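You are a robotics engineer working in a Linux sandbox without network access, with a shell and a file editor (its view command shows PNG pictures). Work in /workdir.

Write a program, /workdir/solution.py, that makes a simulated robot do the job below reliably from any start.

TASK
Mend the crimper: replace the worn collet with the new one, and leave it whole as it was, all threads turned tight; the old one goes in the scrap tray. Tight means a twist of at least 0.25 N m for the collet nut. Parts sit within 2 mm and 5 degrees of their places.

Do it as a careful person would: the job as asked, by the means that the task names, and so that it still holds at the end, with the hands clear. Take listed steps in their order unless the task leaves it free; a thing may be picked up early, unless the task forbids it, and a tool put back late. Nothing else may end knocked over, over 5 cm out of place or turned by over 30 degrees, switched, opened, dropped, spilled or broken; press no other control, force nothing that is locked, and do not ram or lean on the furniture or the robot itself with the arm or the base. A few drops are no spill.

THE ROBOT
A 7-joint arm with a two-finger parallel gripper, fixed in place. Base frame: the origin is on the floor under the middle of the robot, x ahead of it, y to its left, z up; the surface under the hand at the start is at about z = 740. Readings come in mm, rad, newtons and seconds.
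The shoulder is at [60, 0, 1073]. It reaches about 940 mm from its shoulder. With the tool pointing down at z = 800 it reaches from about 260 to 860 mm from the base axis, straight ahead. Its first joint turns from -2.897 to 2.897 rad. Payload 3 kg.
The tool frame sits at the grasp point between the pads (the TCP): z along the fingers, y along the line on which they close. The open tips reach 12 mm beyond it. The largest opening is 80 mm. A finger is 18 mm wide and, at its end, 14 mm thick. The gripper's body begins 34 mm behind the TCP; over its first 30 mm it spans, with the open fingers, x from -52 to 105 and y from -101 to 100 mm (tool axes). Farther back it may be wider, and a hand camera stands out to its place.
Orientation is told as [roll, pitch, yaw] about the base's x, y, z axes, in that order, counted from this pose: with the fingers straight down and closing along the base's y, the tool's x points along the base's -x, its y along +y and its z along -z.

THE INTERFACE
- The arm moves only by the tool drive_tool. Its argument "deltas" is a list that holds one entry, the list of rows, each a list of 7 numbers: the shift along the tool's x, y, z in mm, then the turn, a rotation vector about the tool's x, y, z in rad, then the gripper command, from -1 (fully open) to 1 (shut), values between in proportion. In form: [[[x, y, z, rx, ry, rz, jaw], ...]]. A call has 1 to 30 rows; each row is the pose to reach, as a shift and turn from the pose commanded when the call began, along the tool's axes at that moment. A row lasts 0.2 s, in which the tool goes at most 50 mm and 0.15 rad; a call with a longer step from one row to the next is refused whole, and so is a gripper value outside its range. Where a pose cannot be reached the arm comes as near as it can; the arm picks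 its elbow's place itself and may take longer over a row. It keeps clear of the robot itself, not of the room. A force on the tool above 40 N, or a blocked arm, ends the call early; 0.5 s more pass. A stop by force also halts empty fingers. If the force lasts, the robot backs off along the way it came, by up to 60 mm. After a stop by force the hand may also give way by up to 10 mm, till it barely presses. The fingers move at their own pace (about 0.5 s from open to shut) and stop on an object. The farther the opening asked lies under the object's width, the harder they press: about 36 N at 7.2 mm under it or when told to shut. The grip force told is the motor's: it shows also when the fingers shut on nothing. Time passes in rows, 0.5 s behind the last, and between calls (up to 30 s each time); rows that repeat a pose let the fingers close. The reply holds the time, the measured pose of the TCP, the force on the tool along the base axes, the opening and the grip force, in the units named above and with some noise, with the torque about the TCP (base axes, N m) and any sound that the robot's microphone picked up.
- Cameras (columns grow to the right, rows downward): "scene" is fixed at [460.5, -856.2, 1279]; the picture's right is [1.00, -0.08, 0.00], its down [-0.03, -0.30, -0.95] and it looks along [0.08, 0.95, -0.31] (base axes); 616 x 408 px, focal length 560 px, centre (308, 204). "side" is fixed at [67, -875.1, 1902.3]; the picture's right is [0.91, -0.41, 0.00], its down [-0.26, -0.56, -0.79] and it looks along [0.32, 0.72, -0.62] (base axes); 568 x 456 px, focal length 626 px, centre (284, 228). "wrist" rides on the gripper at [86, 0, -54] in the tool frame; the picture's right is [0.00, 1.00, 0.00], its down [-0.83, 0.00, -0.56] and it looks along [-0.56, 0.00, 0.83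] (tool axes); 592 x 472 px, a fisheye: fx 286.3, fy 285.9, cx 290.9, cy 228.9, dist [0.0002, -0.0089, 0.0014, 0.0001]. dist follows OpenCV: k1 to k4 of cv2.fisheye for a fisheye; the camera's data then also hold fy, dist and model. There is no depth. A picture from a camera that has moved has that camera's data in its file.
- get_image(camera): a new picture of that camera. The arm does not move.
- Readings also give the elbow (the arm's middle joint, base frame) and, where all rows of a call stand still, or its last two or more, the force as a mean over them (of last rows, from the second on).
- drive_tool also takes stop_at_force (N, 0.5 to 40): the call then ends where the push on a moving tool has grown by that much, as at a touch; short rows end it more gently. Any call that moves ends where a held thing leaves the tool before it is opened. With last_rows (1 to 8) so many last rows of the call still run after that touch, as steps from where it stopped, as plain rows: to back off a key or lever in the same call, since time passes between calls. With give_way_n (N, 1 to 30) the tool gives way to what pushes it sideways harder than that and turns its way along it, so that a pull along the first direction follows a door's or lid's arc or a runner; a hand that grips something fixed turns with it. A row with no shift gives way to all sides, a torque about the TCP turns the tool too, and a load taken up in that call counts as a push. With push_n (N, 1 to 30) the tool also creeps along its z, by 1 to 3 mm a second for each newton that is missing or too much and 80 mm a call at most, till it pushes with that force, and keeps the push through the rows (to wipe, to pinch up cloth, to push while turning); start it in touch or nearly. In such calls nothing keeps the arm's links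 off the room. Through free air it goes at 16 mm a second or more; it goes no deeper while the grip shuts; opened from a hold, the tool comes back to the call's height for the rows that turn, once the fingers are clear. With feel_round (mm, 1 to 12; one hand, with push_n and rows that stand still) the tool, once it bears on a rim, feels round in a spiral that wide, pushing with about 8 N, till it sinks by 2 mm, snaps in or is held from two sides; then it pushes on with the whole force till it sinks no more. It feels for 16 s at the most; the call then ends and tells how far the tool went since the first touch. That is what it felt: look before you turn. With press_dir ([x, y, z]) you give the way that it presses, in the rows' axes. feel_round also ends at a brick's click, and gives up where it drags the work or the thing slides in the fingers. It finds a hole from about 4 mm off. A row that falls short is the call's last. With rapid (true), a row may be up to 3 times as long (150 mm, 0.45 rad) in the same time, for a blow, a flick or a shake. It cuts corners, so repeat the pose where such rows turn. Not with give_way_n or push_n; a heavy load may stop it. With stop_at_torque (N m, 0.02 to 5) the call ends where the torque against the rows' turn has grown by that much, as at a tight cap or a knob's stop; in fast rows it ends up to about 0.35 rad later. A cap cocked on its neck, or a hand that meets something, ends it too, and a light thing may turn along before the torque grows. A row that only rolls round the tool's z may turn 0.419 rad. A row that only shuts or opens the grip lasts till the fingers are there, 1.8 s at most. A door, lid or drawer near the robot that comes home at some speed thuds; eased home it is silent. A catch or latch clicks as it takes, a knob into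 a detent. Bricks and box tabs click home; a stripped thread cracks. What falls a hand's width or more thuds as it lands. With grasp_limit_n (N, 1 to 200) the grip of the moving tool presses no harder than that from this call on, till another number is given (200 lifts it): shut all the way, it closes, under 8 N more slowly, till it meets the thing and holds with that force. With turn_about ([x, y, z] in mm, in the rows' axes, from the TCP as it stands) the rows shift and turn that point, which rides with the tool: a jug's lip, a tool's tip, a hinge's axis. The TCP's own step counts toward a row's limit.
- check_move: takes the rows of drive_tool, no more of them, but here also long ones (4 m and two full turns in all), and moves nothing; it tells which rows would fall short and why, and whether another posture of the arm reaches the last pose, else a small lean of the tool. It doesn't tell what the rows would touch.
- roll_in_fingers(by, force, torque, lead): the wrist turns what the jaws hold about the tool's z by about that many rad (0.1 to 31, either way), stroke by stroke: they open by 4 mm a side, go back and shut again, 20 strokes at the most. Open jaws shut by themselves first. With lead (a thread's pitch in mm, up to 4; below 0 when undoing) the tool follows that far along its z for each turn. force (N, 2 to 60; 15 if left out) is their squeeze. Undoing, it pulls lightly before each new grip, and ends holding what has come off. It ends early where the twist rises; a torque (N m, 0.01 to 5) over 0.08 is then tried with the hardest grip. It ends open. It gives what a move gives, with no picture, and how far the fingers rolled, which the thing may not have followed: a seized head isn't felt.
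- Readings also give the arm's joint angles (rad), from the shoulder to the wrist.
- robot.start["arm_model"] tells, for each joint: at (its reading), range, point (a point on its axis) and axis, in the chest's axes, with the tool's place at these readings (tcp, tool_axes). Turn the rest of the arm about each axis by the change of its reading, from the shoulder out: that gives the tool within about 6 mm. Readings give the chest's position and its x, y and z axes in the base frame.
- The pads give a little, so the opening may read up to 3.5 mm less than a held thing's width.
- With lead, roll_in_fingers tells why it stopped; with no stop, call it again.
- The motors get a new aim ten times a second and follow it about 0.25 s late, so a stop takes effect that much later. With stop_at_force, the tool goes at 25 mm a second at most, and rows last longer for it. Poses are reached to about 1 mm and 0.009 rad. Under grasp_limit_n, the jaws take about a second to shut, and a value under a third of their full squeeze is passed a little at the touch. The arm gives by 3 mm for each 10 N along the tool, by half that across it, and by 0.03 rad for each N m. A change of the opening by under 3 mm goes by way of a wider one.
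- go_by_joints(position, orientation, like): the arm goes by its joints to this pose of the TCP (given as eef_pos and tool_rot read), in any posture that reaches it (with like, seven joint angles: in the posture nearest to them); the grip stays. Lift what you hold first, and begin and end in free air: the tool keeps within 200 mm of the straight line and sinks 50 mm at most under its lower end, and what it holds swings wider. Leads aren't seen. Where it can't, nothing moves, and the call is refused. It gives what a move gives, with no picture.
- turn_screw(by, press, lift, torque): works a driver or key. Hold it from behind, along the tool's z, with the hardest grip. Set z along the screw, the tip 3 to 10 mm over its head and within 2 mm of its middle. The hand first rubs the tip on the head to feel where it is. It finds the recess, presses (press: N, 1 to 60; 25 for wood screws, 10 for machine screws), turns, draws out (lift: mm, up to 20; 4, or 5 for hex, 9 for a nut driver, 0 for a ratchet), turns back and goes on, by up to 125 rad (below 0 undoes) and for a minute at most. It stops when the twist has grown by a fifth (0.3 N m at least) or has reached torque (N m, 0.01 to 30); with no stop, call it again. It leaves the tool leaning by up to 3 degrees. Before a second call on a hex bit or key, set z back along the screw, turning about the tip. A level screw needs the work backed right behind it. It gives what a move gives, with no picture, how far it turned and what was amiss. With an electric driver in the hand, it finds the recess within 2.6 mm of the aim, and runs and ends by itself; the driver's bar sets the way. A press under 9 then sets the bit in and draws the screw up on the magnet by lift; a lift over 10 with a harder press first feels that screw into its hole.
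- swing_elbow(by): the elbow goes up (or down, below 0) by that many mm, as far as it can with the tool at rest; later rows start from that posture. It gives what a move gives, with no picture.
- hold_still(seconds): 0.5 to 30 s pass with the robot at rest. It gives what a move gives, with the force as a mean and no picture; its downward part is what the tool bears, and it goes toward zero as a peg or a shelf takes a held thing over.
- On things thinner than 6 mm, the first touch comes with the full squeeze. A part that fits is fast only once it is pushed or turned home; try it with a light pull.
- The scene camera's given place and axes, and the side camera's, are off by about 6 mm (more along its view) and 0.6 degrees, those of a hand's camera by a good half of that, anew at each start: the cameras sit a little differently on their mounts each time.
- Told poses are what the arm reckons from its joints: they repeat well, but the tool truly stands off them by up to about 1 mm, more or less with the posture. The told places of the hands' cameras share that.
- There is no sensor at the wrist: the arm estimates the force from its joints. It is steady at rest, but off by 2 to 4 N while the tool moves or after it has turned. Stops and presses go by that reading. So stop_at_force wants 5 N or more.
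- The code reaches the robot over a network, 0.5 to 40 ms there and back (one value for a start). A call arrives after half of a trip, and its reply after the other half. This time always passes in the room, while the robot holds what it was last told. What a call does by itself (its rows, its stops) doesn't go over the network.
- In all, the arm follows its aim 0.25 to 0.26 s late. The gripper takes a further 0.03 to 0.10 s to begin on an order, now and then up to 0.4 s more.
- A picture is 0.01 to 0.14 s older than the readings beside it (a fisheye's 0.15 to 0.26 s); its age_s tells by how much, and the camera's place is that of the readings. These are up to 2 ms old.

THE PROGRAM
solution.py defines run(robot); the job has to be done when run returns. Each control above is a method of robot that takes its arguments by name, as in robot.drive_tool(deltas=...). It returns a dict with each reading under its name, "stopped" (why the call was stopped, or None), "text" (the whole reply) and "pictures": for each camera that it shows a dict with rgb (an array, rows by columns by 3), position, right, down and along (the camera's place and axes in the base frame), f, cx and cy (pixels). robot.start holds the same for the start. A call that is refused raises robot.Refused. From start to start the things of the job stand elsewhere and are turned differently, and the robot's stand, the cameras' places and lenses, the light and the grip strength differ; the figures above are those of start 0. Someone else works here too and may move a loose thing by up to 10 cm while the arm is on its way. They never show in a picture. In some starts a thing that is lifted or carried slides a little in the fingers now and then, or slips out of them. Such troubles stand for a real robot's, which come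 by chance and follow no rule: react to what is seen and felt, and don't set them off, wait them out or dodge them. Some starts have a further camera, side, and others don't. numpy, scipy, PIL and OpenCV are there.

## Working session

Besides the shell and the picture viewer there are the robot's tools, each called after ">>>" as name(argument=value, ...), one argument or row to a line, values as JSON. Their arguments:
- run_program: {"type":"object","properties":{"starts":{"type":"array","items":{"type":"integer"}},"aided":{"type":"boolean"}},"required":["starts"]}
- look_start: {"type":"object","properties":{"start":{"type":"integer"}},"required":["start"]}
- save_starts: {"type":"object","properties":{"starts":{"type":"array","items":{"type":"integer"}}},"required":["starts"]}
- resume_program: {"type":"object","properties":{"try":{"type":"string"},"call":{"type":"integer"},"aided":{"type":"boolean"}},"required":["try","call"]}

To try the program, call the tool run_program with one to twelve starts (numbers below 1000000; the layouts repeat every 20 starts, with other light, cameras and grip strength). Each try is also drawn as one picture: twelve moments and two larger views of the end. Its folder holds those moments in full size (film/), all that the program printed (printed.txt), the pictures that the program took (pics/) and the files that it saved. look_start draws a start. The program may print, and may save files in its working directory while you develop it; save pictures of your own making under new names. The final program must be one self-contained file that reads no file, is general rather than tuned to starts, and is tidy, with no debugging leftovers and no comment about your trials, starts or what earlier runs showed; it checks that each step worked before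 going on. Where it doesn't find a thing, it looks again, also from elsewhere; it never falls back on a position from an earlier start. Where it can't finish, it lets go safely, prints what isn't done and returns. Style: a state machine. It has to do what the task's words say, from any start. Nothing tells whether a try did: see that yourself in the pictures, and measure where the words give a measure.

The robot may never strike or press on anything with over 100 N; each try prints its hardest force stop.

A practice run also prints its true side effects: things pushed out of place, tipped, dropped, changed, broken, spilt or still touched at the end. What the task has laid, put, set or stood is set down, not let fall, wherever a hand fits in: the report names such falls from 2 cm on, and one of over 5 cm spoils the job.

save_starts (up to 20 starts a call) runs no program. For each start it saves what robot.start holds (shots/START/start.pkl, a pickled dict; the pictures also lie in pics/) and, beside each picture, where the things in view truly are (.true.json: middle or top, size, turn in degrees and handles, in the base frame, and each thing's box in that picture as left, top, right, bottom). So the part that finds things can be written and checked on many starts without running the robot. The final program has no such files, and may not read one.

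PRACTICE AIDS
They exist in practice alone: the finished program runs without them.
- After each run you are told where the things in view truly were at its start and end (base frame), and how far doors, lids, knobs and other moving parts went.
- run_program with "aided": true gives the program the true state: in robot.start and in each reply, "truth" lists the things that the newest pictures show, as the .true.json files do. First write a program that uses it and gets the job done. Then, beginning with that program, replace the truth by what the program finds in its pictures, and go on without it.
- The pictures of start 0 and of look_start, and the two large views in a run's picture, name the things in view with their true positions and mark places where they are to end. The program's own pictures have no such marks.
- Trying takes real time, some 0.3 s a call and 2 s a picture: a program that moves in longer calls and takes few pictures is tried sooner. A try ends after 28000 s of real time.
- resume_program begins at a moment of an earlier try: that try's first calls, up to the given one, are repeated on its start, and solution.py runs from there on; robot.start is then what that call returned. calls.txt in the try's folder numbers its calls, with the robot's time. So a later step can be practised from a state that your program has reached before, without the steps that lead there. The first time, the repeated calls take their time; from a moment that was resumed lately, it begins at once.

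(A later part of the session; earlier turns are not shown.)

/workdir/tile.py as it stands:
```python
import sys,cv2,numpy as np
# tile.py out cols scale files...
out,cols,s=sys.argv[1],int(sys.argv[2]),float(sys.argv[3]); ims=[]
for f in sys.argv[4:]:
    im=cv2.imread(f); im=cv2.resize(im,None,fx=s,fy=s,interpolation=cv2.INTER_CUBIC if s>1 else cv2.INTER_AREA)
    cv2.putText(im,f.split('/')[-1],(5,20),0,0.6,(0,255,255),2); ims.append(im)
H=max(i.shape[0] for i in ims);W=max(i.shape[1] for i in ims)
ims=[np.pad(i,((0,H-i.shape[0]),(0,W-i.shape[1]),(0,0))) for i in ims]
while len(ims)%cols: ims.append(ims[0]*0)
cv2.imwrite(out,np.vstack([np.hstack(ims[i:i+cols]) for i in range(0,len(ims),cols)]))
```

```bash
cd /workdir && cat p2_bench.py
```

```text
# ---------------------------------------------------------------- the bench

def block(xs, ys, zs):
    """Points on the faces of a box."""
    points = grid(*(np.linspace(low, high, int((high - low) / 9) + 2) for low, high in (xs, ys, zs)))
    return points[((points == points.min(0)) | (points == points.max(0))).any(1)]


HAND = np.vstack([block((-52, 35), (-101, 101), (-90, -PALM_DEPTH)),
                  block((35, 105), (-28, 28), (-90, -PALM_DEPTH)),
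                  *(circle(58, -depth, 36) for depth in range(100, 280, 12))])
FINGER = np.vstack([block((-9, 9), (0, 14), (-10, TIP_REACH)), block((-12, 12), (5, 26), (-PALM_DEPTH, -10))])
WRIST = np.vstack([circle(62 * np.cos(angle), -62 * np.sin(angle), 30) for angle in np.arange(0, 1.6, .25)])


def hand_points(position, axes, width):
    """Points on hand and wrist. The fingers may come closer to things than the rest."""
    finger = FINGER + [0, width / 2, 0]
    fingers = np.vstack([finger, finger * [1, -1, 1]]) @ axes.T + 5 * UP
    inward = unit(-position * [1, 1, 0])
    wrist = -207 * axes[:, 2] + 88 * unit(inward - axes[:, 2] * (inward @ axes[:, 2]))
    return np.vstack([HAND @ axes.T, fingers, WRIST + wrist]) + position


def yaw_limits(position):
    """The yaws that the last joint allows at this place."""
    bearing = np.arctan2(position[1], position[0])
    return bearing - 1.8, bearing + 3.3


class Bench:
    """A map of the table round the crimper, and where the parts and the tray stand on it."""
    CELL = 3.

    def __init__(self, crimper):
        self.crimper, self.parts, self.tray = crimper, {}, None
        steps = np.arange(-WORK_RADIUS, WORK_RADIUS, self.CELL)
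        self.origin = crimper.centre[:2] - WORK_RADIUS
        self.cells = grid(steps, steps, [0])[:, [1, 0, 2]] + [*crimper.centre[:2], 0]
        self.bare = np.zeros((len(steps), len(steps)), bool)
        self.pale = self.bare.copy()

    @property
    def table(self):
        return self.crimper.foot[2]

    @property
    def spindle(self):
        return self.crimper.centre[:2]

    def bodies(self, but=None):
        return [self.crimper, *(body for shape, body in self.parts.items() if shape is not but)]

    def on_spindle(self, body):
        return np.linalg.norm(body.centre[:2] - self.spindle) < 6 and body.lean < .3

    def on_table(self, body):
        return body.lean < .1 and abs(body.foot[2] - self.table) < 2.5

    def in_tray(self, point):
        centre, yaw = self.tray
        return (abs((point - centre) @ turn(UP * yaw))[:2] < TRAY_SIZE / 2 - 5).all()

    def stack_top(self):
        return max(body.corners()[:, 2].max() for body in self.bodies() if self.on_spindle(body))

    def cell_of(self, points):
        return np.rint((points[..., :2] - self.origin) / self.CELL).astype(np.int32)

    def at(self, layer, points):
        column, row = np.clip(self.cell_of(points), 0, len(layer) - 1).T
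        return layer[row, column]

    def footprint(self, points):
        layer = np.zeros(self.bare.shape, np.uint8)
        return cv2.fillConvexPoly(layer, cv2.convexHull(self.cell_of(points)), 1)

    def tray_footprint(self, margin):
        centre, yaw = self.tray
        return self.footprint(grid((-1, 1), (-1, 1), [0]) * [*(TRAY_SIZE / 2 + margin), 0] @ turn(UP * yaw).T + centre)

    def lay_flat(self, view, image, height):
        """The image as it falls on the map's cells at this height; zero where they don't show."""
        points = self.cells + (self.table + height) * UP
        return (view.read(image, points) * view.shows(points)).reshape(self.bare.shape)

    def distance_to(self, layer):
        return cv2.distanceTransform((layer == 0).astype(np.uint8), cv2.DIST_L2, 5) * self.CELL

    def note(self, view):
        """Add what the view shows of bare table and of pale things."""
        bare = self.lay_flat(view, view.bare_table(), 0)
        if bare.any() and (not self.bare.any() or self.bare[bare].mean() > .5):
            light = self.lay_flat(view, view.tint[..., 2], 0)
            self.bare |= bare
            self.pale |= light > np.median(light[bare]) - .1

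    def find_tray(self, views):
        """Take the tray's place from the view that shows it whole and most from above."""
        found = []
        for view in views:
            red = self.lay_flat(view, view.coloured("red"), TRAY_RIM / 2).astype(np.uint8)
            red = cv2.morphologyEx(cv2.morphologyEx(red, cv2.MORPH_CLOSE, disc(1)), cv2.MORPH_OPEN, disc(2))
            for contour in cv2.findContours(red, cv2.RETR_EXTERNAL, cv2.CHAIN_APPROX_SIMPLE)[0]:
                middle, sides, angle = cv2.minAreaRect(contour)
                excess = (np.sort(sides)[::-1] + 1) * self.CELL - TRAY_SIZE
                if (excess > -6).all() and (excess < 40).all() and cv2.contourArea(contour) > .55 * np.prod(sides):
                    centre = np.array([*(self.origin + np.array(middle) * self.CELL), self.table])
                    found.append((abs(excess).sum(), centre, np.radians(angle + 90 * (sides[0] < sides[1]))))
        if found:
            self.tray = min(found, key=lambda tray: tray[0])[1:]
        return bool(found)

    def heights(self, but=None):
        """How high things stand over each cell, widened by a safety margin."""
        known = self.footprint(circle(PLATE_REACH + 15, 0, 24) + self.crimper.foot)
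        for body in self.parts.values():
            known |= cv2.dilate(self.footprint(body.corners()), disc(8))
        if self.tray:
            known |= self.tray_footprint(25)
        unknown = (~self.bare).astype(np.uint8)
        covered = unknown & self.footprint(self.cells[self.bare.ravel()])
        heights = covered * (PLATE_TOP + 4)
        heights[cv2.morphologyEx(covered & ~known, cv2.MORPH_OPEN, disc(5)) > 0] = 85
        # Large pale things are leaflets, which lean back from their foot.
        pale = cv2.morphologyEx(unknown & self.pale & ~known, cv2.MORPH_OPEN, disc(3))
        leaflet = cv2.morphologyEx(unknown & ~known, cv2.MORPH_OPEN, disc(16)) & cv2.dilate(pale, disc(15))
        heights = np.where(leaflet, np.minimum(1.5 * self.distance_to(self.bare) + 4, 280), heights)
        if but in self.parts:
            heights[cv2.dilate(self.footprint(self.parts[but].corners()), disc(6)) & unknown > 0] = 0
        if self.tray:
            heights[self.tray_footprint(2) > 0] = TRAY_RIM
            heights[self.tray_footprint(-4) > 0] = TRAY_FLOOR
        for body in self.bodies(but):
            for corners in body.corners().reshape(len(body.shape.drums), -1, 3):
                heights = np.maximum(heights, self.footprint(corners) * (corners[:, 2].max() - self.table))
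        return cv2.dilate(heights, disc(2))

    def clearance(self, heights, points):
        return (points[:, 2] - self.table - self.at(heights, points)).min()

    def free_places(self, shape, count=8):
        """(cost, place) of roomy spots on the table, near the crimper and on the robot's side."""
        room = self.distance_to(~self.bare | (self.heights(shape) > 0)).ravel() - shape.radius
        offset = self.cells[:, :2] - self.spindle
        cost = (np.maximum(45 - room, 0) / 2 + np.linalg.norm(offset, axis=1) / 20
                + np.maximum(offset @ unit(self.spindle), -60) / 20)
        cost[(room < 15) | (np.linalg.norm(self.cells, axis=1) < 330)] = np.inf
        places = []
        while len(places) < count and np.isfinite(cost.min()):
            place = self.cells[cost.argmin()] + self.table * UP
            places.append((cost.min(), place))
            cost[np.linalg.norm(self.cells[:, :2] - place[:2], axis=1) < 45] = np.inf
        return places

    def supports(self, xy):
        """The heights at which a loose thing may rest here."""
        distance = np.linalg.norm(xy - self.spindle)
        levels = [0.] * bool(distance > 60) + [PLATE_TOP] * bool(55 < distance < PLATE_REACH)
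        levels += [DECK_TOP] * bool(20 < distance < 60)
        if self.tray and self.in_tray(np.array([*xy, 0])):
            levels = [TRAY_FLOOR]
        return self.table + np.array(levels)

    def guesses(self, shape, views, count=14):
        """Rough poses at the places where the views show something of the part's colour."""
        possible = (self.distance_to(self.bare) < 25) | (self.footprint(circle(PLATE_REACH, 0, 24) + self.crimper.foot) > 0)
        if self.tray:
            possible |= self.tray_footprint(0) > 0
        spots = self.cells.reshape(*self.bare.shape, 3)[::3, ::3][possible[::3, ::3]]
        spots = np.array([[*spot[:2], level] for spot in spots for level in self.supports(spot[:2])])
        radius = min(shape.radius, shape.height)
        around = np.vstack([circle(.6 * radius, .8 * radius, 6), circle(.3 * radius, 1.2 * radius, 3)])
        points = (spots[:, None] + around).reshape(-1, 3)
        hits, looks = np.zeros(len(points)), np.zeros(len(points))
        for view in views:
            shown = view.shows(points, self.bodies(shape))
            hits += shown * view.read(view.coloured(shape.colour) & ~view.bare_table(), points)
            looks += shown
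        hits, looks = hits.reshape(len(spots), -1).sum(1), looks.reshape(len(spots), -1).sum(1)
        likely = hits / (looks + 3) * np.where(self.at(self.bare, spots), 1, .8)
        poses = []
        for _ in range(count):
            if likely.max() < .3:
                break
            spot = spots[likely.argmax()]
            poses += resting_poses(shape, spot, spot[2])
            likely[(np.linalg.norm(spots - spot, axis=1) < 10 + radius / 2) & (spots[:, 2] == spot[2])] = 0
        return poses

    def spindle_guesses(self, shape):
        """The part on the spindle: home, or stuck on its way there."""
        return [Body.standing(shape, self.spindle, self.table + shape.seat + rise) for rise in range(0, 36, 3)]


# ---------------------------------------------------------------- the arm

class Setback(Exception):
    """A step did not work out; it is begun again with a fresh look."""


class Arm:
    """Moves the tool by poses in the base frame and keeps track of the commanded pose."""

    def __init__(self, robot):
        self.robot, self.reading = robot, robot.start
        self.width = FULL_OPENING
        self.held = None          # the part in the fingers, in the tool's frame
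        self.take_measured_pose()

    @property
    def measured_position(self):
        return np.array(self.reading["eef_pos"], float)

    @property
    def measured_axes(self):
        return Rotation.from_euler("xyz", self.reading["tool_rot"]).as_matrix() @ TOOL_DOWN

    @property
    def opening(self):
        return self.reading["opening"]

    @property
    def load(self):
        """The held part in the base frame."""
        return self.held.moved(self.measured_axes, self.measured_position)

    def take_load(self, body):
        self.held = body.moved(self.measured_axes.T, -self.measured_position @ self.measured_axes)

    def take_measured_pose(self):
        self.position, self.axes = self.measured_position, self.measured_axes
        lowest = yaw_limits(self.position)[0] - .5
        self.yaw = (np.arctan2(-self.axes[0, 1], self.axes[1, 1]) - lowest) % (2 * np.pi) + lowest
        self.tilt = np.arcsin(self.axes[2, 0])

    def rows(self, poses):
        jaw = float(np.clip(1 - 2 * self.width / FULL_OPENING, -1, 1))
        return [[*((position - self.position) @ self.axes).tolist(),
                 *Rotation.from_matrix(self.axes.T @ tool_axes(yaw, tilt)).as_rotvec().tolist(), jaw]
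                for position, yaw, tilt in poses]

    def reaches(self, position, yaw, tilt):
        way = [(position + 80 * UP, self.yaw + (yaw - self.yaw) * part, tilt * part) for part in (0, .5, 1)]
        reply = self.robot.check_move(deltas=[self.rows([*way, (position, yaw, tilt)])])
        return "every row is in reach" in reply["text"]

    def drive(self, poses, **options):
        """Run through the poses; False if a touch that was asked for ended that early."""
        self.reading = self.robot.drive_tool(deltas=[self.rows([*poses, poses[-1]])], **options)
        stopped = self.reading["stopped"] or ""
        fell_short = "out of reach" in self.reading["text"]
        way = poses[-1][0] - self.position
        if fell_short or (stopped and "on the row's line" not in stopped):
            self.take_measured_pose()
        else:
            gone = (self.measured_position - self.position) @ way / max(way @ way, 1e-9) if stopped else 1
            self.position, (self.yaw, self.tilt) = self.position + gone * way, poses[-1][1:]
            self.axes = tool_axes(self.yaw, self.tilt)
        self.check_grip()
        if fell_short:
            raise Setback("a pose was out of reach")
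        if stopped and "stop_at_force" not in options:
            raise Setback(f"the arm was {stopped}")
        return not stopped

    def check_grip(self):
        if self.held and self.opening < 1.2 * self.held.shape.radius:
            name, self.held = self.held.shape.name, None
            raise Setback(f"the {name} slipped out of the fingers")

    def move(self, position=None, yaw=None, tilt=None, step=35., swing=.13, **options):
        """A straight move, in rows of at most step and swing."""
        start = np.array([*self.position, self.yaw, self.tilt])
        end = np.array([*(self.position if position is None else position),
                        self.yaw if yaw is None else yaw, self.tilt if tilt is None else tilt])
        count = int(max(np.linalg.norm((end - start)[:3]) / step, np.linalg.norm((end - start)[3:]) / swing)) + 1
        poses = [(pose[:3], *pose[3:]) for pose in np.linspace(start, end, count + 1)[1:]]
        return all(self.drive(poses[first:first + 29], **options) for first in range(0, count, 29))

    def rise(self, by, **options):
        return self.move(self.position + by * UP, **options)

    def touch_down(self, height, force=TOUCH_FORCE):
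        """Sink slowly to this height; True if something was met on the way."""
        return not self.move([*self.position[:2], height], step=4, stop_at_force=force)

    def open(self, width):
        self.width, self.held = min(width, FULL_OPENING), None
        self.move()

    def close(self):
        self.width = 0.
        self.move(grasp_limit_n=GRIP_FORCE)

    def settle(self):
        self.reading = self.robot.hold_still(seconds=.8)
        self.check_grip()
```

```bash
cd /workdir && cat p3_job.py
```

```text
# ---------------------------------------------------------------- the job

class State(enum.Enum):
    SURVEY = "find the crimper, the tray and the new collet"
    PULL_GUARD = "take off the finger guard"
    UNDO_NUT = "take off the collet nut"
    LIFT_RING = "take off the thrust ring"
    SCRAP_COLLET = "put the worn collet in the scrap tray"
    FIT_COLLET = "fit the new collet"
    FIT_RING = "fit the thrust ring"
    FIT_NUT = "screw the collet nut on and tighten it"
    FIT_GUARD = "fit the finger guard"
    CHECK = "check the finished job"
    RECOVER = "free the hand"
    GIVE_UP = "give up"
    DONE = "done"


GOOD_MATCH = .3
ATTEMPTS = 6
LOOK_HEIGHT = 50.
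TILTS = np.arange(-.6, .91, .05)
# Poses from the crimper's foot that map the table and show the camera's mounting error: x, y, z, yaw, tilt.
SURVEY_POSES = ((-130, 0, 260, 0, 0), (0, 0, 260, 0, 0), (0, 0, 180, 1.6, 0), (0, 0, 180, -1.1, 0),
                (70, 0, 180, 0, 0), (0, 0, 165, 0, .45), (0, 0, 165, 0, -.35), (0, 0, 140, 0, 0))
# Places, from the crimper, to look for a thing that isn't where it was.
LOOKOUTS = ((-110, 0), (20, -170), (20, 150), (100, 0), (-130, -190), (-130, 170))


class Job:
    def __init__(self, robot):
        self.robot, self.arm = robot, Arm(robot)
        self.camera = Camera(robot.start["pictures"]["wrist"], self.arm.position, self.arm.axes)
        self.bench = None
        self.steps = {
            State.SURVEY: self.survey,
            State.PULL_GUARD: lambda: self.take_off(GUARD),
            State.UNDO_NUT: lambda: self.take_off(NUT),
            State.LIFT_RING: lambda: self.take_off(RING),
            State.SCRAP_COLLET: self.scrap,
            State.FIT_COLLET: lambda: self.put_on(NEW),
            State.FIT_RING: lambda: self.put_on(RING),
            State.FIT_NUT: self.put_on_nut,
            State.FIT_GUARD: lambda: self.put_on(GUARD, SNAP_FORCE),
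            State.CHECK: self.check,
        }

    def run(self):
        """The state machine: each step leads to the next, a setback by way of RECOVER back to the step."""
        to_do, setbacks, state = list(self.steps), 0, State.SURVEY
        while state is not State.DONE:
            try:
                if state is State.GIVE_UP:
                    print("Not done:", "; ".join(step.value for step in to_do))
                    self.free_hand()
                    state = State.DONE
                elif state is State.RECOVER:
                    self.free_hand()
                    state = to_do[0]
                else:
                    self.steps[state]()
                    print("Done:", to_do.pop(0).value)
                    setbacks, state = 0, to_do[0] if to_do else State.DONE
            except (Setback, self.robot.Refused) as trouble:
                print(f"Setback ({state.value}): {trouble}")
                setbacks += 1
                state = (State.DONE if state is State.GIVE_UP
                         else State.RECOVER if setbacks < ATTEMPTS else State.GIVE_UP)

    # ------------------------------------------------------------ steps

    def survey(self):
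        crimper = self.find_crimper()
        self.bench = bench = Bench(crimper)
        views = []
        for *offset, yaw, tilt in SURVEY_POSES:
            if views:
                self.hover(crimper.foot + offset, yaw, tilt)
            else:
                self.arm.move(crimper.foot + offset, yaw, tilt)
            views.append(self.look())
            for shape in (GUARD, NUT, RING, WORN):
                bench.parts[shape] = Body.standing(shape, bench.spindle, bench.table + shape.seat)
        self.calibrate(views)
        self.bench = Bench(bench.crimper)
        self.bench.parts = bench.parts
        for view in views:
            self.bench.note(view)
        if not self.bench.find_tray(views):
            self.search_tray()
        self.search(NEW, views[:5])

    def take_off(self, shape):
        """Take a part off the spindle and stand it on the table."""
        body = self.locate(shape)
        if self.bench.on_spindle(body):
            if shape is NUT:
                self.unscrew(body)
            else:
                self.pick(body)
            self.draw_off()
            self.park()
        self.stand_up(shape)

    def scrap(self):
        bench = self.bench
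        body = self.locate(WORN)
        if not self.holds_scrap(body):
            self.pick(body)
            self.draw_off()
            self.set_down(lambda: [(0, bench.tray[0] + TRAY_FLOOR * UP)], self.tray_is_at)
            if not self.holds_scrap(self.locate(WORN)):
                raise Setback("the worn collet isn't in the tray")

    def put_on(self, shape, force=TOUCH_FORCE, rise=0.):
        """Bring a part home on the spindle; rise is how far over its seat it comes to rest."""
        bench = self.bench
        home = bench.table + shape.seat + rise

        def is_home(body):
            return bench.on_spindle(body) and body.lean < .07 and body.foot[2] < home + 1.5

        body = self.locate(shape)
        if not bench.on_spindle(body) and not bench.on_table(body):
            body = self.stand_up(shape)
        if not is_home(body):
            self.pick(body)
            self.draw_off()
            self.insert(home, force)
            self.let_go()
            if not is_home(self.locate(shape)):
                raise Setback(f"the {shape.name} isn't home")

    def put_on_nut(self):
        self.put_on(NUT, rise=THREAD_LENGTH)
        self.screw_on(self.bench.parts[NUT])
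        nut = self.locate(NUT)
        if not self.bench.on_spindle(nut) or nut.foot[2] > self.bench.table + NUT.seat + 1.2:
            raise Setback("the collet nut isn't all the way down")

    def check(self):
        self.scrap()
        self.put_on(GUARD, SNAP_FORCE)
        self.hover(self.bench.crimper.foot + [-100, 0, 240], 0)

    def free_hand(self):
        """Set down what the hand holds, and draw back."""
        if self.bench is None:
            return
        if self.arm.held:
            self.draw_off()
            self.park()
        else:
            self.arm.open(FULL_OPENING if self.arm.opening > 5 else 40)
            self.arm.rise(max(self.bench.table + 160 - self.arm.position[2], 0))

    # ------------------------------------------------------------ looking

    def look(self):
        self.arm.settle()
        rgb = self.robot.get_image(camera="wrist")["pictures"]["wrist"]["rgb"]
        view = View(self.camera, rgb, self.arm.measured_position, self.arm.measured_axes, self.arm.opening)
        if self.bench:
            self.bench.note(view)
        return view

    def find_crimper(self):
        """Find the guard on the crimper's deck: in one view from afar, then with a second from nearer."""
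        arm = self.arm
        arm.rise(max(NOMINAL_TABLE + 300 - arm.position[2], 0))
        height = arm.position[2]
        spots = grid(np.arange(250, 860, 10), np.arange(-800, 810, 10), [NOMINAL_TABLE + GUARD.seat])
        spots = spots[np.linalg.norm(spots[:, :2], axis=1) < 860]
        points = (spots[:, None] + np.vstack([circle(24, 50, 8), circle(24, 15, 8)])).reshape(-1, 3)
        for lookout in (arm.position[:2], (380, 200), (400, -100), (300, 450), (300, -400)):
            arm.move([*lookout, height], 0, 0)
            far = self.look()
            yellow = (far.read(far.coloured("yellow"), points) & far.shows(points)).reshape(len(spots), -1).mean(1)
            guesses = []
            while yellow.max() > .3 and len(guesses) < 12:
                spot = spots[yellow.argmax()]
                guesses.append(Body.standing(GUARD, spot, spot[2]))
                yellow[np.linalg.norm(spots - spot, axis=1) < 30] = 0
            for guard in best_shifts(guesses, [far], [], level_shifts(20, 2), 3):
                arm.move([*(guard.centre[:2] - [60, 0]), height])
                near = self.look()
                guard, = best_shifts([guard], [near], [], level_shifts(20, 2), 1)
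                crimper = Body.standing(CRIMPER, guard.centre, guard.foot[2] - GUARD.seat)
                self.fit_crimper([near], crimper, guard, calibrate=False)
                if min(agreement(guard, [near], []), agreement(crimper, [near], [guard])) > GOOD_MATCH:
                    table = circle(120, 0, 60) + crimper.foot
                    self.camera.cast[:2] = np.median(near.read(near.tint, table), axis=0)[:2]
                    return crimper
        raise Setback("the crimper wasn't found")

    def fit_crimper(self, views, crimper, guard, calibrate):
        """Fit crimper and guard as one; with calibrate, also how the camera sits on the hand."""
        foot = crimper.foot

        def adjust(x):
            crimper.centre = foot + x[:3] + CRIMPER.height / 2 * UP
            guard.centre = crimper.foot + (GUARD.seat + GUARD.height / 2) * UP
            if calibrate:
                self.camera.correct(x[3:])

        fit(views, [crimper, guard], [], adjust, [20] * 3 + ([4] * 3 + [.008] * 3) * calibrate,
            (14, 10, 6, 4, 3, 2, 2) if calibrate else (5, 3, 2))

    def calibrate(self, views):
        bench = self.bench
        guard = bench.parts[GUARD]
        self.fit_crimper(views, bench.crimper, guard, calibrate=True)
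        if min(agreement(guard, [view], []) for view in views) < GOOD_MATCH:
            self.bench = None
            raise Setback("the views of the crimper don't agree")
        for shape in bench.parts:
            bench.parts[shape] = Body.standing(shape, bench.spindle, bench.table + shape.seat)

    def lookouts(self, first):
        """Pairs of views from above, at this place first and then all round the crimper."""
        for xy in (first[:2], *(self.bench.spindle + LOOKOUTS)):
            views = []
            for yaw in (-.6, .6):
                self.hover(np.array([*xy, self.bench.table + 170]), yaw, width=FULL_OPENING)
                views.append(self.look())
            yield views

    def search_tray(self):
        bench = self.bench
        if not any(bench.find_tray(views) for views in self.lookouts(bench.tray[0] if bench.tray else bench.spindle)):
            raise Setback("the scrap tray wasn't found")

    def search(self, shape, at_hand=None):
        """Find a part in whatever pose; at_hand are views to try before new ones are taken."""
        bench = self.bench
        last = bench.parts.pop(shape, None)
        lookouts = self.lookouts(last.centre if last else self.arm.position)
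        for views in itertools.chain([at_hand] if at_hand else [], lookouts):
            others = bench.bodies()
            guesses = best_shifts(bench.guesses(shape, views), views, others, level_shifts(12, 2), 8)
            guesses += best_shifts(bench.spindle_guesses(shape), views, others, level_shifts(2, 1), 1)
            found = [fitted(guess, views, others, (5, 5, 2, .1, .1, .2)) for guess in guesses]
            found = sorted(((agreement(body, views, others), body) for body in found), key=lambda pair: -pair[0])
            tried = []
            for score, body in found:
                if score > .6 * GOOD_MATCH and all(np.linalg.norm(body.centre - place) > 15 for place in tried):
                    tried.append(body.centre)
                    if views is at_hand and score > 1.5 * GOOD_MATCH and bench.on_table(body):
                        bench.parts[shape] = Body.standing(shape, body.centre, bench.table)
                    else:
                        self.inspect(body)
                    if shape in bench.parts:
                        return
        raise Setback(f"the {shape.name} wasn't found")

    def inspect(self, guess):
        """Look closely from two sides; if the part is there, note it with its pose."""
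        bench, shape = self.bench, guess.shape
        low, high = yaw_limits(guess.centre)
        if abs(guess.axis[2]) > .7:
            yaws = (-.9, .9)
        else:
            first = (np.arctan2(guess.axis[1], guess.axis[0]) - low + .3) % np.pi + low - .3
            yaws = np.clip([first, first + np.pi], low, high)
        views = []
        for yaw in yaws:
            self.hover(guess.centre + (shape.radius + LOOK_HEIGHT) * UP, yaw, width=FULL_OPENING)
            views.append(self.look())
        others = bench.bodies()
        guesses = [pose for level in bench.supports(guess.centre[:2]) for pose in resting_poses(shape, guess.centre, level)]
        guesses = [guess, *best_shifts([guess, *guesses], views, others, level_shifts(12, 1), 5)]
        found = [fitted(pose, views, others, (4, 4, 4, .2, .2, .2), reaches=(6, 4, 3, 2, 2)) for pose in guesses]
        body = max(found, key=lambda body: agreement(body, views, others))
        if agreement(body, views, others) > GOOD_MATCH:
            bench.parts[shape] = body

    def locate(self, shape):
        """Make sure where a part is, from right above the pose in which the hand would take it."""
        bench = self.bench
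        for _ in range(3):
            if shape in bench.parts:
                guess = bench.parts[shape]
                position, yaw, tilt = self.plan_grasp(guess)
                self.hover(position + LOOK_HEIGHT * UP, yaw, tilt, width=self.grasp_width(shape))
                views, others = [self.look()], bench.bodies(shape)
                if bench.on_spindle(guess):
                    guess, = best_shifts([guess], views, others, grid([-1, 0, 1], [-1, 0, 1], range(-4, 5)), 1)
                    body = fitted(guess, views, others, (1, 1, 2, .01, .01, .01))
                else:
                    guess, = best_shifts([guess], views, others, level_shifts(8, 1), 1)
                    body = fitted(guess, views, others, (3, 3, .2, .005, .005, .1))
                if agreement(body, views, others) > GOOD_MATCH:
                    bench.parts[shape] = body
                    return body
            self.search(shape)
        raise Setback(f"the {shape.name} doesn't stay put")

    def holds_scrap(self, body):
        """Whether the worn collet lies in the tray, as the tray stands now."""
        bench = self.bench
        if bench.on_spindle(body):
            return False
        if not bench.find_tray([self.look()]):
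            self.search_tray()
        return bench.in_tray(body.centre) and body.corners()[:, 2].min() < bench.table + TRAY_FLOOR + 4

    def tray_is_at(self, view, place):
        if not self.bench.find_tray([view]):
            self.search_tray()
        return np.linalg.norm((self.bench.tray[0] - place)[:2]) < 6

    def is_free(self, view, place):
        """Whether the view shows bare table at this place; if not, the place is struck off the map."""
        bench, radius = self.bench, self.arm.held.shape.radius + 14
        points = level_shifts(radius, 2)
        points = points[np.linalg.norm(points, axis=1) < radius] + place
        points = points[view.shows(points, [self.arm.load])]
        tint = view.read(view.tint, points) - self.camera.cast
        foreign = (view.read(view.steepness, points) > .5) | (abs(tint[:, :2]).max(1) > .3)
        if foreign.sum() > .02 * len(points):
            bench.bare[bench.footprint(circle(radius, 0, 16) + place) > 0] = False
            return False
        return True

    def check_hold(self, view):
        """Measure how the part sits in the fingers; it may have slid or swung between the pads."""
        expected, frame = self.arm.load, view.axes
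        swung = [expected.moved(turn(frame[:, 1] * angle), view.position - turn(frame[:, 1] * angle) @ view.position)
                 for angle in np.arange(-.6, .61, .1)]
        shifts = grid(range(-6, 7), [0], range(-6, 13)) @ frame.T
        steady = fitted(expected, [view], [], (.3, .3, .3, .003, .005, .003), frame, (3, 2, 2))
        slid = [fitted(guess, [view], [], (3, .3, 3, .003, .1, .003), frame, (6, 4, 3, 2, 2))
                for guess in [expected, *best_shifts(swung, [view], [], shifts, 3)]]
        body = max([steady, *slid], key=lambda body: agreement(body, [view], []) + .05 * (body is steady))
        if agreement(body, [view], []) > .6 * GOOD_MATCH:
            self.arm.take_load(body)

    # ------------------------------------------------------------ planning

    @staticmethod
    def grasp_width(shape):
        return min(2 * shape.radius + 18, FULL_OPENING)

    def best_pose(self, options, shape):
        """Of the (cost, position, yaw, tilt), the cheapest that is in reach and leaves the hand room."""
        heights, width, ranked = self.bench.heights(shape), self.grasp_width(shape), []
        for cost, position, yaw, tilt in options:
            low, high = yaw_limits(position)
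            if low <= yaw <= high:
                room = self.bench.clearance(heights, hand_points(position, tool_axes(yaw, tilt), width))
                ranked.append((cost + 6 * max(6 - room, 0), position, yaw, tilt))
        for _, *pose in sorted(ranked, key=lambda option: option[0])[:30]:
            if abs(pose[1]) < 1 and abs(pose[2]) < .1 or self.arm.reaches(*pose):
                return pose
        raise Setback(f"no pose of the hand suits the {shape.name}")

    def plan_grasp(self, body):
        """A pose that takes the part across its axis; a fallen one so that it can be turned upright."""
        shape = body.shape
        if self.bench.on_spindle(body):
            return body.foot + shape.hold * UP, 0., 0.
        standing = body.lean < .1
        if abs(body.axis[2]) > .995:
            yaws = np.arange(-1.6, 3.3, .2)
        else:
            yaws = np.arctan2(body.axis[1], body.axis[0]) + np.pi * np.arange(-1, 3)
        hold = shape.hold if standing or shape is RING else min(shape.hold, shape.drums[0][2] - 4)
        corners, options = body.corners(), []
        for yaw, tilt in itertools.product(yaws, (0, -.15, .15, -.3, .3) if standing else TILTS):
            axes = tool_axes(yaw, tilt)
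            axis = body.axis @ axes
            position = body.centre + body.axis * np.copysign(hold - shape.height / 2, -axis[2])
            tips = position[2] - TIP_REACH * np.cos(tilt) - 9 * abs(np.sin(tilt))
            back = max(0, ((position - corners) @ axes[:, 2]).max() - PALM_DEPTH + 4,
                       (corners[:, 2].min() + 1.5 - tips) / np.cos(tilt))
            upright_at = np.arctan2(axis[0], -axis[2])
            lean_left = max(upright_at - TILTS[-1], -.45 - upright_at, 0)
            if back < 8:
                cost = 30 * abs(tilt) if standing or shape is WORN else 30 * lean_left
                options.append((cost + 2 * abs(yaw), position - back * axes[:, 2], yaw, tilt))
        return self.best_pose(options, shape)

    def upright_tilt(self):
        """The tilt of the hand at which the held part stands upright."""
        axis = self.arm.held.axis
        return np.arctan2(axis[0], -axis[2])

    def plan_set_down(self, places):
        """A pose that stands the held part at one of the places, or else lays it there on its side."""
        held, upright, options = self.arm.held, self.upright_tilt(), []
        tilts = [upright, 0.] if abs(upright) < .2 else TILTS
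        for yaw, tilt in itertools.product(np.arange(-1.6, 3.3, .4), tilts):
            body = held.moved(tool_axes(yaw, tilt), 0)
            if body.lean < held.shape.settles:
                cost = 40 * body.lean
            elif abs(body.lean - np.pi / 2) < .2:
                cost = 60 + 40 * abs(body.lean - np.pi / 2)
            else:
                continue
            offset = np.array([*body.centre[:2], body.corners()[:, 2].min()])
            options += [(cost + place_cost + 2 * abs(yaw), place - offset, yaw, tilt) for place_cost, place in places]
        return self.best_pose(options, held.shape)

    # ------------------------------------------------------------ moving

    def hover(self, position, yaw, tilt=0., width=None):
        """Go over all that is in the way to this pose, or as low over it as is safe."""
        arm, bench = self.arm, self.bench
        if width and not arm.held:
            arm.width = width
        heights = np.maximum(bench.heights(), 50)
        start, end = np.array([*arm.position[:2], 0, arm.yaw, arm.tilt]), np.array([*position[:2], 0, yaw, tilt])
        lowest = []
        for pose in np.linspace(start, end, int(np.linalg.norm((end - start) * [1, 1, 1, 100, 100]) / 8) + 2):
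            axes = tool_axes(*pose[3:])
            points = hand_points(pose[:3], axes, max(arm.width, arm.opening))
            if arm.held:
                points = np.vstack([points, arm.held.moved(axes, pose[:3]).corners()])
            lowest.append(14 - bench.clearance(heights, points))
        level, height = max(lowest), max(position[2], lowest[-1])
        if np.allclose([*arm.position, arm.yaw, arm.tilt], [*position[:2], height, yaw, tilt], atol=.05):
            return
        if level > arm.position[2] + 2:
            arm.rise(level - arm.position[2])
        arm.move([*position[:2], max(level, height)], yaw, tilt)
        if level > height + 2:
            arm.rise(height - level)

    def reach_down(self, position, yaw, tilt=0.):
        """From above a part, bring the open fingers round it."""
        arm = self.arm
        self.hover(position + LOOK_HEIGHT * UP, yaw, tilt)
        arm.move([*position[:2], position[2] + min(40, arm.position[2] - position[2])], yaw, tilt)
        if arm.touch_down(position[2], TOUCH_FORCE + 2) and arm.position[2] > position[2] + 3:
            raise Setback("the fingers met something on their way down")

    def grip(self, shape):
        self.arm.close()
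        if abs(self.arm.opening + 1 - 2 * shape.radius) > 3.5:
            raise Setback(f"the fingers didn't close on the {shape.name}")

    def take(self, body):
        """From now on the gripped part rides with the hand, centred between the pads."""
        arm = self.arm
        arm.take_load(body)
        across = arm.held.axes.T @ [0, 1, 0]
        arm.held.axes = arm.held.axes @ turn(np.cross(UP, across) * -across[2])
        arm.held.centre[1] = 0
        del self.bench.parts[body.shape]

    def pick(self, body):
        self.arm.width = self.grasp_width(body.shape)
        self.reach_down(*self.plan_grasp(body))
        self.grip(body.shape)
        self.take(body)

    def draw_off(self):
        """Lift the held part straight up, gently, till it is clear of what it sat on."""
        arm, bench = self.arm, self.bench
        over_spindle = np.linalg.norm(arm.load.centre[:2] - bench.spindle) < 20
        rise = bench.stack_top() + 4 - arm.load.corners()[:, 2].min() if over_spindle else 10
        if rise > 0:
            arm.rise(rise, step=6)

    def let_go(self):
        """Open and draw back; the part is expected to settle where it is."""
        body, bench = self.arm.load, self.bench
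        lowest = body.corners()[:, 2].min()
        support = body.foot[2] if bench.on_spindle(body) else min(
            [*bench.supports(body.centre[:2]), bench.table], key=lambda level: abs(level - lowest))
        if body.lean < body.shape.settles:
            settled = Body.standing(body.shape, body.foot, support)
        else:
            heading = np.arctan2(body.axis[1], body.axis[0])
            settled = Body(body.shape, np.array([*body.centre[:2], support + body.shape.radius]),
                           turn(UP * heading) @ turn([0, np.pi / 2, 0]))
        bench.parts[body.shape] = settled
        self.arm.open(self.grasp_width(body.shape))
        self.arm.rise(LOOK_HEIGHT, step=15)

    def set_down(self, places, is_ready):
        """Set the held part down at one of the places, once a look from above shows it to be ready."""
        arm = self.arm
        for _ in range(5):
            position, yaw, tilt = self.plan_set_down(places())
            self.hover(position + LOOK_HEIGHT * UP, yaw, tilt)
            before = arm.held
            view = self.look()
            self.check_hold(view)
            body = arm.held.moved(tool_axes(yaw, tilt), position)
            place = np.array([*body.centre[:2], self.bench.table])
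            steady = np.linalg.norm(arm.held.corners() - before.corners(), axis=1).max() < 2.5
            if is_ready(view, place) and steady:
                break
        else:
            raise Setback("no place was found to set the part down")
        arm.rise(position[2] + 14 - arm.position[2], step=20)
        if not arm.touch_down(position[2] - 12) or arm.position[2] > position[2] + 6:
            raise Setback("the part didn't touch down where the table should be")
        self.let_go()

    def park(self):
        shape = self.arm.held.shape
        self.set_down(lambda: self.bench.free_places(shape), self.is_free)

    def stand_up(self, shape):
        """See that a part stands upright on the table; a fallen one is turned in up to two goes."""
        for _ in range(4):
            body = self.locate(shape)
            if self.bench.on_table(body):
                return body
            self.pick(body)
            self.draw_off()
            self.park()
        raise Setback(f"the {shape.name} doesn't stand")

    def insert(self, home, force):
        """Lower the held part onto the spindle till its foot is at this height; feel round if it catches."""
        arm, bench = self.arm, self.bench
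        mouth = bench.stack_top()

        def pose(xy, height):
            tilt = self.upright_tilt()
            if abs(tilt) > .35:
                raise Setback(f"the {arm.held.shape.name} hangs askew in the fingers")
            return np.array([*xy, height]) - tool_axes(0, tilt) @ arm.held.foot, 0., tilt

        self.hover(*pose(bench.spindle, mouth + 14))
        for offset in np.vstack([np.zeros((2, 3)), circle(.8, 0, 6), circle(1.6, 0, 8)])[:, :2]:
            if not offset.any():
                view = self.look()
                self.check_hold(view)
                others = [*bench.parts.values(), arm.load]
                spindle = fitted(bench.crimper, [view], others, (.5, .5, .3, 1e-4, 1e-4, 1e-4), reaches=(3, 2, 2)).centre[:2]
            arm.move(*pose(spindle + offset, arm.load.foot[2]), step=10)
            arm.move(*pose(spindle + offset, mouth + 3), step=10)
            miss = np.array([*(spindle + offset - arm.load.foot[:2]), 0])
            arm.move(arm.position + miss)
            arm.touch_down(arm.position[2] + home - 4 - force / 3 - arm.load.foot[2], force)
            if arm.load.foot[2] < home + 1.5:
                return
            arm.rise(mouth + 5 - arm.load.foot[2], step=6)
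        raise Setback(f"the {arm.held.shape.name} doesn't go home")

    # ------------------------------------------------------------ the thread

    def stroke_yaws(self):
        first = yaw_limits(self.bench.spindle)[0] + .3
        return first, first + STROKE

    def nut_is_loose(self):
        """A light pull: a nut that is off its thread comes along."""
        arm = self.arm
        before = arm.measured_position[2]
        arm.rise(3.2, step=1.2)
        if arm.measured_position[2] > before + 1.8:
            return True
        arm.rise(-3.2)
        return False

    def unscrew(self, nut):
        arm = self.arm
        first, last = self.stroke_yaws()
        lead = PITCH * STROKE / (2 * np.pi)
        position = np.array([*self.bench.spindle, nut.foot[2] + NUT.hold])
        thread_end = self.bench.table + NUT.seat + THREAD_LENGTH + NUT.hold
        self.reach_down(position, 0)
        for _ in range(16):
            arm.move(position, step=10)
            arm.move(yaw=first, swing=.35)
            self.grip(NUT)
            position = position + lead * UP
            arm.move(position, last, swing=.3)
            if position[2] > thread_end - 2 * lead and self.nut_is_loose():
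                self.take(Body.standing(NUT, arm.measured_position, arm.measured_position[2] - NUT.hold))
                return
            arm.open(self.grasp_width(NUT))
        raise Setback("the collet nut doesn't come off")

    def screw_on(self, nut):
        """Start the thread under a light push, run the nut down and tighten it."""
        arm = self.arm
        first, last = self.stroke_yaws()
        lead = PITCH * STROKE / (2 * np.pi)
        position = np.array([*self.bench.spindle, nut.foot[2] + NUT.hold])
        seated = self.bench.table + NUT.seat + NUT.hold
        self.reach_down(position, 0)
        caught = False
        for _ in range(12):
            arm.move(position, step=10)
            arm.move(yaw=last, swing=.35)
            self.grip(NUT)
            push = 0 if caught else 1.5 * UP
            arm.move(position - push, step=1)
            arm.move(position - push - lead * UP, first, swing=.13 + .17 * caught)
            caught = caught or not self.nut_is_loose()
            position = position - lead * UP * caught
            arm.move(position, step=1)
            arm.open(self.grasp_width(NUT))
            if caught and position[2] < seated + 2.5 * lead:
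                break
        else:
            raise Setback("the collet nut doesn't catch its thread")
        self.tighten(position)
        self.bench.parts[NUT] = Body.standing(NUT, self.bench.spindle, seated - NUT.hold)

    def tighten(self, position):
        """Turn the nut till the twist asked for is reached twice over with next to no turning between."""
        arm = self.arm
        for _ in range(6):
            arm.move(position, sum(self.stroke_yaws()) / 2, 0.)
            arm.reading = reply = self.robot.roll_in_fingers(by=10, torque=TIGHTENING_TORQUE, lead=PITCH)
            arm.take_measured_pose()
            position = np.array([*position[:2], arm.position[2]])
            if "rose to the torque" in reply["text"] and reply["fingers rolled"] < .5:
                arm.rise(LOOK_HEIGHT, step=15)
                return
        raise Setback("the collet nut doesn't come tight")


def run(robot):
    Job(robot).run()
```

```bash
cd /workdir && cat harness.py dev/ld.py; head -c 6000 runs/017_start1/printed.txt; ls runs/017_start1 | head -80
```

```text
"""dev only: runs core with logging of pictures and of estimates against the truth"""
import sys,pickle,time,traceback; sys.path.insert(0,'/workdir')
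import numpy as np, cv2, core as S
np.set_printoptions(precision=2,suppress=True,linewidth=200)
class Spy:
    def __init__(s,r): s.r=r; s.start=r.start; s.Refused=r.Refused; s.truth={}; s.n=0; s.last=r.start
    def __getattr__(s,k):
        def f(**kw):
            r=getattr(s.r,k)(**kw)
            if 'eef_pos' in r: s.last=r
            if k=='get_image':
                s.truth={t['name']:t for t in r.get('truth') or []}; s.n+=1; pic=dict(r['pictures']['wrist']); rgb=pic.pop('rgb')
                fr=sys._getframe(2); tag=fr.f_code.co_name; j=s.job
                cv2.imwrite(f'x_{s.n:03d}_{tag}.png',rgb[:,:,::-1])
                pk=lambda b:b and (b.shape.name,b.centre,b.axes)
                pickle.dump(dict(pic=pic,truth=r.get('truth'),last={k:v for k,v in s.last.items() if k not in('pictures','truth')},cam=(j.camera.place,j.camera.axes,j.camera.cast),held=pk(j.arm.held),
                    bench=j.bench and dict(bodies=[pk(b) for b in j.bench.bodies()],tray=j.bench.tray,origin=j.bench.origin,bare=np.packbits(j.bench.bare),pale=np.packbits(j.bench.pale))),open(f'x_{s.n:03d}_{tag}.pkl','wb'))
            elif k=='roll_in_fingers': print('    roll',r.get('fingers rolled'),r['stopped'],r['eef_pos'],r['tool_rot'],r.get('heard') or '')
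            elif r.get('heard') or (r['stopped'] and 'as was asked' not in r['stopped']): print('    !',r.get('heard') or '',(r['stopped'] or '')[:90],r['eef_pos'],'o',r['opening'],'t',r['time_s'])
            return r
        return f
def tr(spy,b):
    t=spy.truth.get(b.shape.name); return '' if not t else 'err %s true tilt %s'%(b.centre-t['centre'],t['tilt'])
def make(robot):
    spy=Spy(robot); job=spy.job=S.Job(spy)
    def wrap(name,post):
        f=getattr(job,name)
        def g(*a,**k):
            r=f(*a,**k); post(r,*a); return r
        setattr(job,name,g)
    look=job.look
    def sc(b): return '%.2f'%S.agreement(b,[job.lastview],job.bench.bodies(b.shape))
    init=S.View.__init__
    def vi(v,*a): init(v,*a); job.lastview=v
    S.View.__init__=vi
    wrap('locate',lambda b,s:print('  #%d locate'%spy.n,s.name,b.centre,'lean %.2f'%b.lean,sc(b),tr(spy,b)))
    wrap('calibrate',lambda r,v:print('  calibrated',job.bench.crimper.foot,job.camera.place-job.camera.told_place,np.array([S.agreement(job.bench.parts[S.GUARD],[x],[]) for x in v])))
    wrap('search',lambda r,s,*a:print('  #%d search'%spy.n,s.name,job.bench.parts[s].centre,job.bench.parts[s].axis,tr(spy,job.bench.parts[s])))
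    wrap('inspect',lambda r,g:print('  #%d inspect'%spy.n,g.centre,g.axis,g.shape in job.bench.parts and sc(job.bench.parts[g.shape])))
    wrap('take',lambda r,b:print('    take',job.arm.held.centre,job.arm.held.axis,'o',job.arm.opening,'yaw %.2f tilt %.2f'%(job.arm.yaw,job.arm.tilt)))
    wrap('check_hold',lambda r,v:print('  #%d hold'%spy.n,job.arm.held.centre,'%.3f'%job.upright_tilt(),'%.2f'%S.agreement(job.arm.load,[v],[]),tr(spy,job.arm.load)))
    td=job.arm.touch_down
    def touch(h,*a):
        r=td(h,*a)
        if job.arm.held: print('    touch',r,'foot',job.arm.load.foot,'lean %.2f'%job.arm.load.lean,'yaw %.2f tilt %.2f'%(job.arm.yaw,job.arm.tilt),'t',job.arm.reading['time_s'])
        elif r: print('    TOUCH empty',job.arm.position,h)
        return r
    job.arm.touch_down=touch
    return job,spy
def run(robot):
    job,spy=make(robot); t=time.process_time()
    try: job.run()
    except Exception: print(traceback.format_exc())
    print('cpu %.0f'%(time.process_time()-t))
import sys,pickle,glob,json; sys.path.insert(0,'/workdir')
import numpy as np, cv2
np.set_printoptions(precision=2,suppress=True,linewidth=200)
def load(S,f,cam=None):
    d=pickle.load(open(f[:-4]+'.pkl','rb')); rgb=cv2.imread(f[:-4]+'.png')[:,:,::-1]; r=d['last']
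    P=np.array(r['eef_pos'],float); R=S.Rotation.from_euler('xyz',r['tool_rot']).as_matrix()@S.TOOL_DOWN
    cam=cam or S.Camera(d['pic'],P,R); v=S.View(cam,rgb,P,R,r['opening']); v.rgb=rgb; v.truth={t['name']:t for t in d['truth'] or []}; v.f=f; v.d=d
    return v
def start(S,s):
    r=pickle.load(open(f'/workdir/shots/{s}/start.pkl','rb')); p=r['pictures']['wrist']
    P=np.array(r['eef_pos'],float); R=S.Rotation.from_euler('xyz',r['tool_rot']).as_matrix()@S.TOOL_DOWN
    v=S.View(S.Camera(p,P,R),p['rgb'],P,R,80); v.rgb=p['rgb']; v.truth={t['name']:t for f in glob.glob(f'/workdir/shots/{s}/pics/*.true.json') for t in json.load(open(f))['things']}
    return v
def draw(v,bodies,s=1,at=None,half=70):
    if at is None: box=(0,0,592,472)
    else:
        u=np.clip(v.project(at).astype(int),half,[592-half,472-half]); box=(u[0]-half,u[1]-half,u[0]+half,u[1]+half)
    im=cv2.resize((255*(v.rgb[box[1]:box[3],box[0]:box[2],::-1]/255.)**.7).astype(np.uint8),None,fx=s,fy=s,interpolation=cv2.INTER_CUBIC)
    for b in bodies:
        for u,w in v.outline(b,bodies)[1]: cv2.circle(im,(int((u-box[0]+.5)*s),int((w-box[1]+.5)*s)),1 if s>1.5 else 0,(0,255,0),-1)
    return im
def sheet(ims,cols,f='/workdir/pics/t.png'):
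    ims=list(ims)
    while len(ims)%cols: ims.append(ims[0]*0)
    cv2.imwrite(f,np.vstack([np.hstack(ims[i:i+cols]) for i in range(0,len(ims),cols)]))
  calibrated [509.77 269.89 739.48] [-5.81 -2.02  2.12] [0.96 0.89 0.89 0.84 0.88 0.92 0.83 0.82]
  #10 search new collet [548.89 161.72 758.48] [0. 0. 1.] err [-0.11 -0.28 -0.52] true tilt 0
Done: find the crimper, the tray and the new collet
  #11 locate finger guard [510.03 269.93 818.26] lean 0.00 0.81 err [ 0.03 -0.07 -0.74] true tilt 0
    take [-0.01  0.   12.84] [-0. -0. -1.] o 58.2 yaw 0.00 tilt 0.00
    ! pop  [509.7, 269.7, 886.3] o 58.2 t 52.8
  #12 hold [ 0.23  0.13 12.53] -0.008 0.87 err [-0.08 -0.42 -0.24] true tilt 0
  #13 hold [ 0.42  0.13 12.45] -0.008 0.79 err [-0.53  0.11  0.14] true tilt 0
  #14 hold [ 0.47  0.16 12.4 ] -0.009 0.87 err [-0.39 -0.29 -0.51] true tilt 0
  #15 hold [ 0.46  0.21 12.42] -0.009 0.88 err [ 0.13 -0.38 -0.62] true tilt 0
  #16 hold [ 0.51  0.15 12.41] -0.009 0.86 err [-0.52 -0.13 -0.61] true tilt 0
Setback (take off the finger guard): no place was found to set the part down
  #17 hold [ 0.48  0.19 12.41] -0.009 0.87 err [-0.7  -0.49 -0.42] true tilt 0
  #18 hold [ 0.51  0.14 12.42] -0.009 0.80 err [-0.7  -0.66 -0.73] true tilt 0
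  #19 hold [ 0.47  0.18 12.44] -0.009 0.85 err [-0.16 -0.14 -0.14] true tilt 0
  #20 hold [ 0.51  0.14 12.43] -0.009 0.79 err [0.1  0.24 0.07] true tilt 0
  #21 hold [ 0.5   0.22 12.41] -0.009 0.86 err [ 0.13  0.25 -0.52] true tilt 0
Setback (free the hand): no place was found to set the part down
  #22 hold [ 0.51  0.17 12.41] -0.009 0.87 err [-0.29 -0.07 -0.11] true tilt 0
  #23 hold [ 0.54  0.1  12.38] -0.009 0.88 err [-0.13 -0.07 -0.69] true tilt 0
  #24 hold [ 0.53  0.13 12.43] -0.009 0.80 err [-0.44  0.33  0.27] true tilt 0
  #25 hold [ 0.45  0.17 12.46] -0.009 0.87 err [-0.72 -0.31 -0.26] true tilt 0
  #26 hold [ 0.59  0.13 12.42] -0.010 0.84 err [-0.5   0.35 -0.52] true tilt 0
Setback (free the hand): no place was found to set the part down
  #27 hold [ 0.48  0.19 12.44] -0.009 0.86 err [ 0.01  0.01 -0.84] true tilt 0
  #28 hold [ 0.46  0.15 12.46] -0.009 0.87 err [-0.28  0.08 -0.56] true tilt 0
  #29 hold [ 0.5   0.13 12.46] -0.009 0.79 err [-0.56 -0.3   0.03] true tilt 0
  #30 hold [ 0.52  0.15 12.43] -0.010 0.87 err [-0.69 -0.13  0.16] true tilt 0
  #31 hold [ 0.48  0.2  12.46] -0.010 0.86 err [ 0.15 -0.04 -0.17] true tilt 1
Setback (free the hand): no place was found to set the part down
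  #32 hold [ 0.53  0.13 12.44] -0.010 0.86 err [-0.12  0.1  -0.55] true tilt 0
  #33 hold [ 0.52  0.15 12.46] -0.010 0.86 err [ 0.09 -0.37 -0.56] true tilt 0
  #34 hold [ 0.54  0.13 12.46] -0.010 0.79 err [-0.53 -0.3  -0.27] true tilt 0
  #35 hold [ 0.56  0.12 12.44] -0.011 0.86 err [ 0.16 -0.1   0.05] true tilt 0
  #36 hold [ 0.52  0.17 12.46] -0.010 0.85 err [-0.21 -0.16 -0.17] true tilt 0
Setback (free the hand): no place was found to set the part down
  #37 hold [ 0.55  0.14 12.46] -0.010 0.79 err [-0.63 -0.09 -0.56] true tilt 0
  #38 hold [ 0.53  0.13 12.44] -0.011 0.86 err [-0.42 -0.19  0.15] true tilt 0
  #39 hold [ 0.52  0.17 12.45] -0.011 0.85 err [ 0.09  0.05 -0.55] true tilt 0
  #40 hold [ 0.57  0.14 12.44] -0.011 0.80 err [-0.15 -0.08  0.16] true tilt 0
  #41 hold [ 0.56  0.13 12.41] -0.011 0.86 err [-0.05  0.2   0.08] true tilt 0
Setback (free the hand): no place was found to set the part down
Not done: take off the finger guard; take off the collet nut; take off the thrust ring; put the worn collet in the scrap tray; fit the new collet; fit the thrust ring; screw the collet nut on and tighten it; fit the finger guard; check the finished job
  #42 hold [ 0.56  0.17 12.42] -0.011 0.85 err [-0.23 -0.23 -0.73] true tilt 0
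  #43 hold [ 0.62  0.14 12.42] -0.012 0.80 err [-0.1   0.15  0.07] true tilt 0
  #44 hold [ 0.63  0.12 12.36] -0.012 0.86 err [-0.31 -0.38 -0.26] true tilt 0
  #45 hold [ 0.65  0.16 12.37] -0.012 0.85 err [-0.03  0.08  0.12] true tilt 0
  #46 hold [ 0.72  0.16 12.39] -0.013 0.83 err [-0.65 -0.16 -0.7 ] true tilt 0
Setback (give up): no place was found to set the part down
cpu 19
calls.txt
film
film.png
pics
printed.txt
solution.py
x_001_find_crimper.pkl
x_001_find_crimper.png
x_002_find_crimper.pkl
x_002_find_crimper.png
x_003_survey.pkl
x_003_survey.png
x_004_survey.pkl
x_004_survey.png
x_005_survey.pkl
x_005_survey.png
x_006_survey.pkl
x_006_survey.png
x_007_survey.pkl
x_007_survey.png
x_008_survey.pkl
x_008_survey.png
x_009_survey.pkl
x_009_survey.png
x_010_survey.pkl
x_010_survey.png
x_011_locate.pkl
x_011_locate.png
x_012_set_down.pkl
x_012_set_down.png
x_013_set_down.pkl
x_013_set_down.png
x_014_set_down.pkl
x_014_set_down.png
x_015_set_down.pkl
x_015_set_down.png
x_016_set_down.pkl
x_016_set_down.png
x_017_set_down.pkl
x_017_set_down.png
x_018_set_down.pkl
x_018_set_down.png
x_019_set_down.pkl
x_019_set_down.png
x_020_set_down.pkl
x_020_set_down.png
x_021_set_down.pkl
x_021_set_down.png
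x_022_set_down.pkl
x_022_set_down.png
x_023_set_down.pkl
x_023_set_down.png
x_024_set_down.pkl
x_024_set_down.png
x_025_set_down.pkl
x_025_set_down.png
x_026_set_down.pkl
x_026_set_down.png
x_027_set_down.pkl
x_027_set_down.png
x_028_set_down.pkl
x_028_set_down.png
x_029_set_down.pkl
x_029_set_down.png
x_030_set_down.pkl
x_030_set_down.png
x_031_set_down.pkl
x_031_set_down.png
x_032_set_down.pkl
x_032_set_down.png
x_033_set_down.pkl
x_033_set_down.png
x_034_set_down.pkl
x_034_set_down.png
x_035_set_down.pkl
x_035_set_down.png
x_036_set_down.pkl
x_036_set_down.png
x_037_set_down.pkl
x_037_set_down.png
```

```bash
cd /workdir && python3 tile.py pics/t.png 3 0.8 runs/017_start1/x_01[1-6]_*.png && echo ok
```

```text
ok
```

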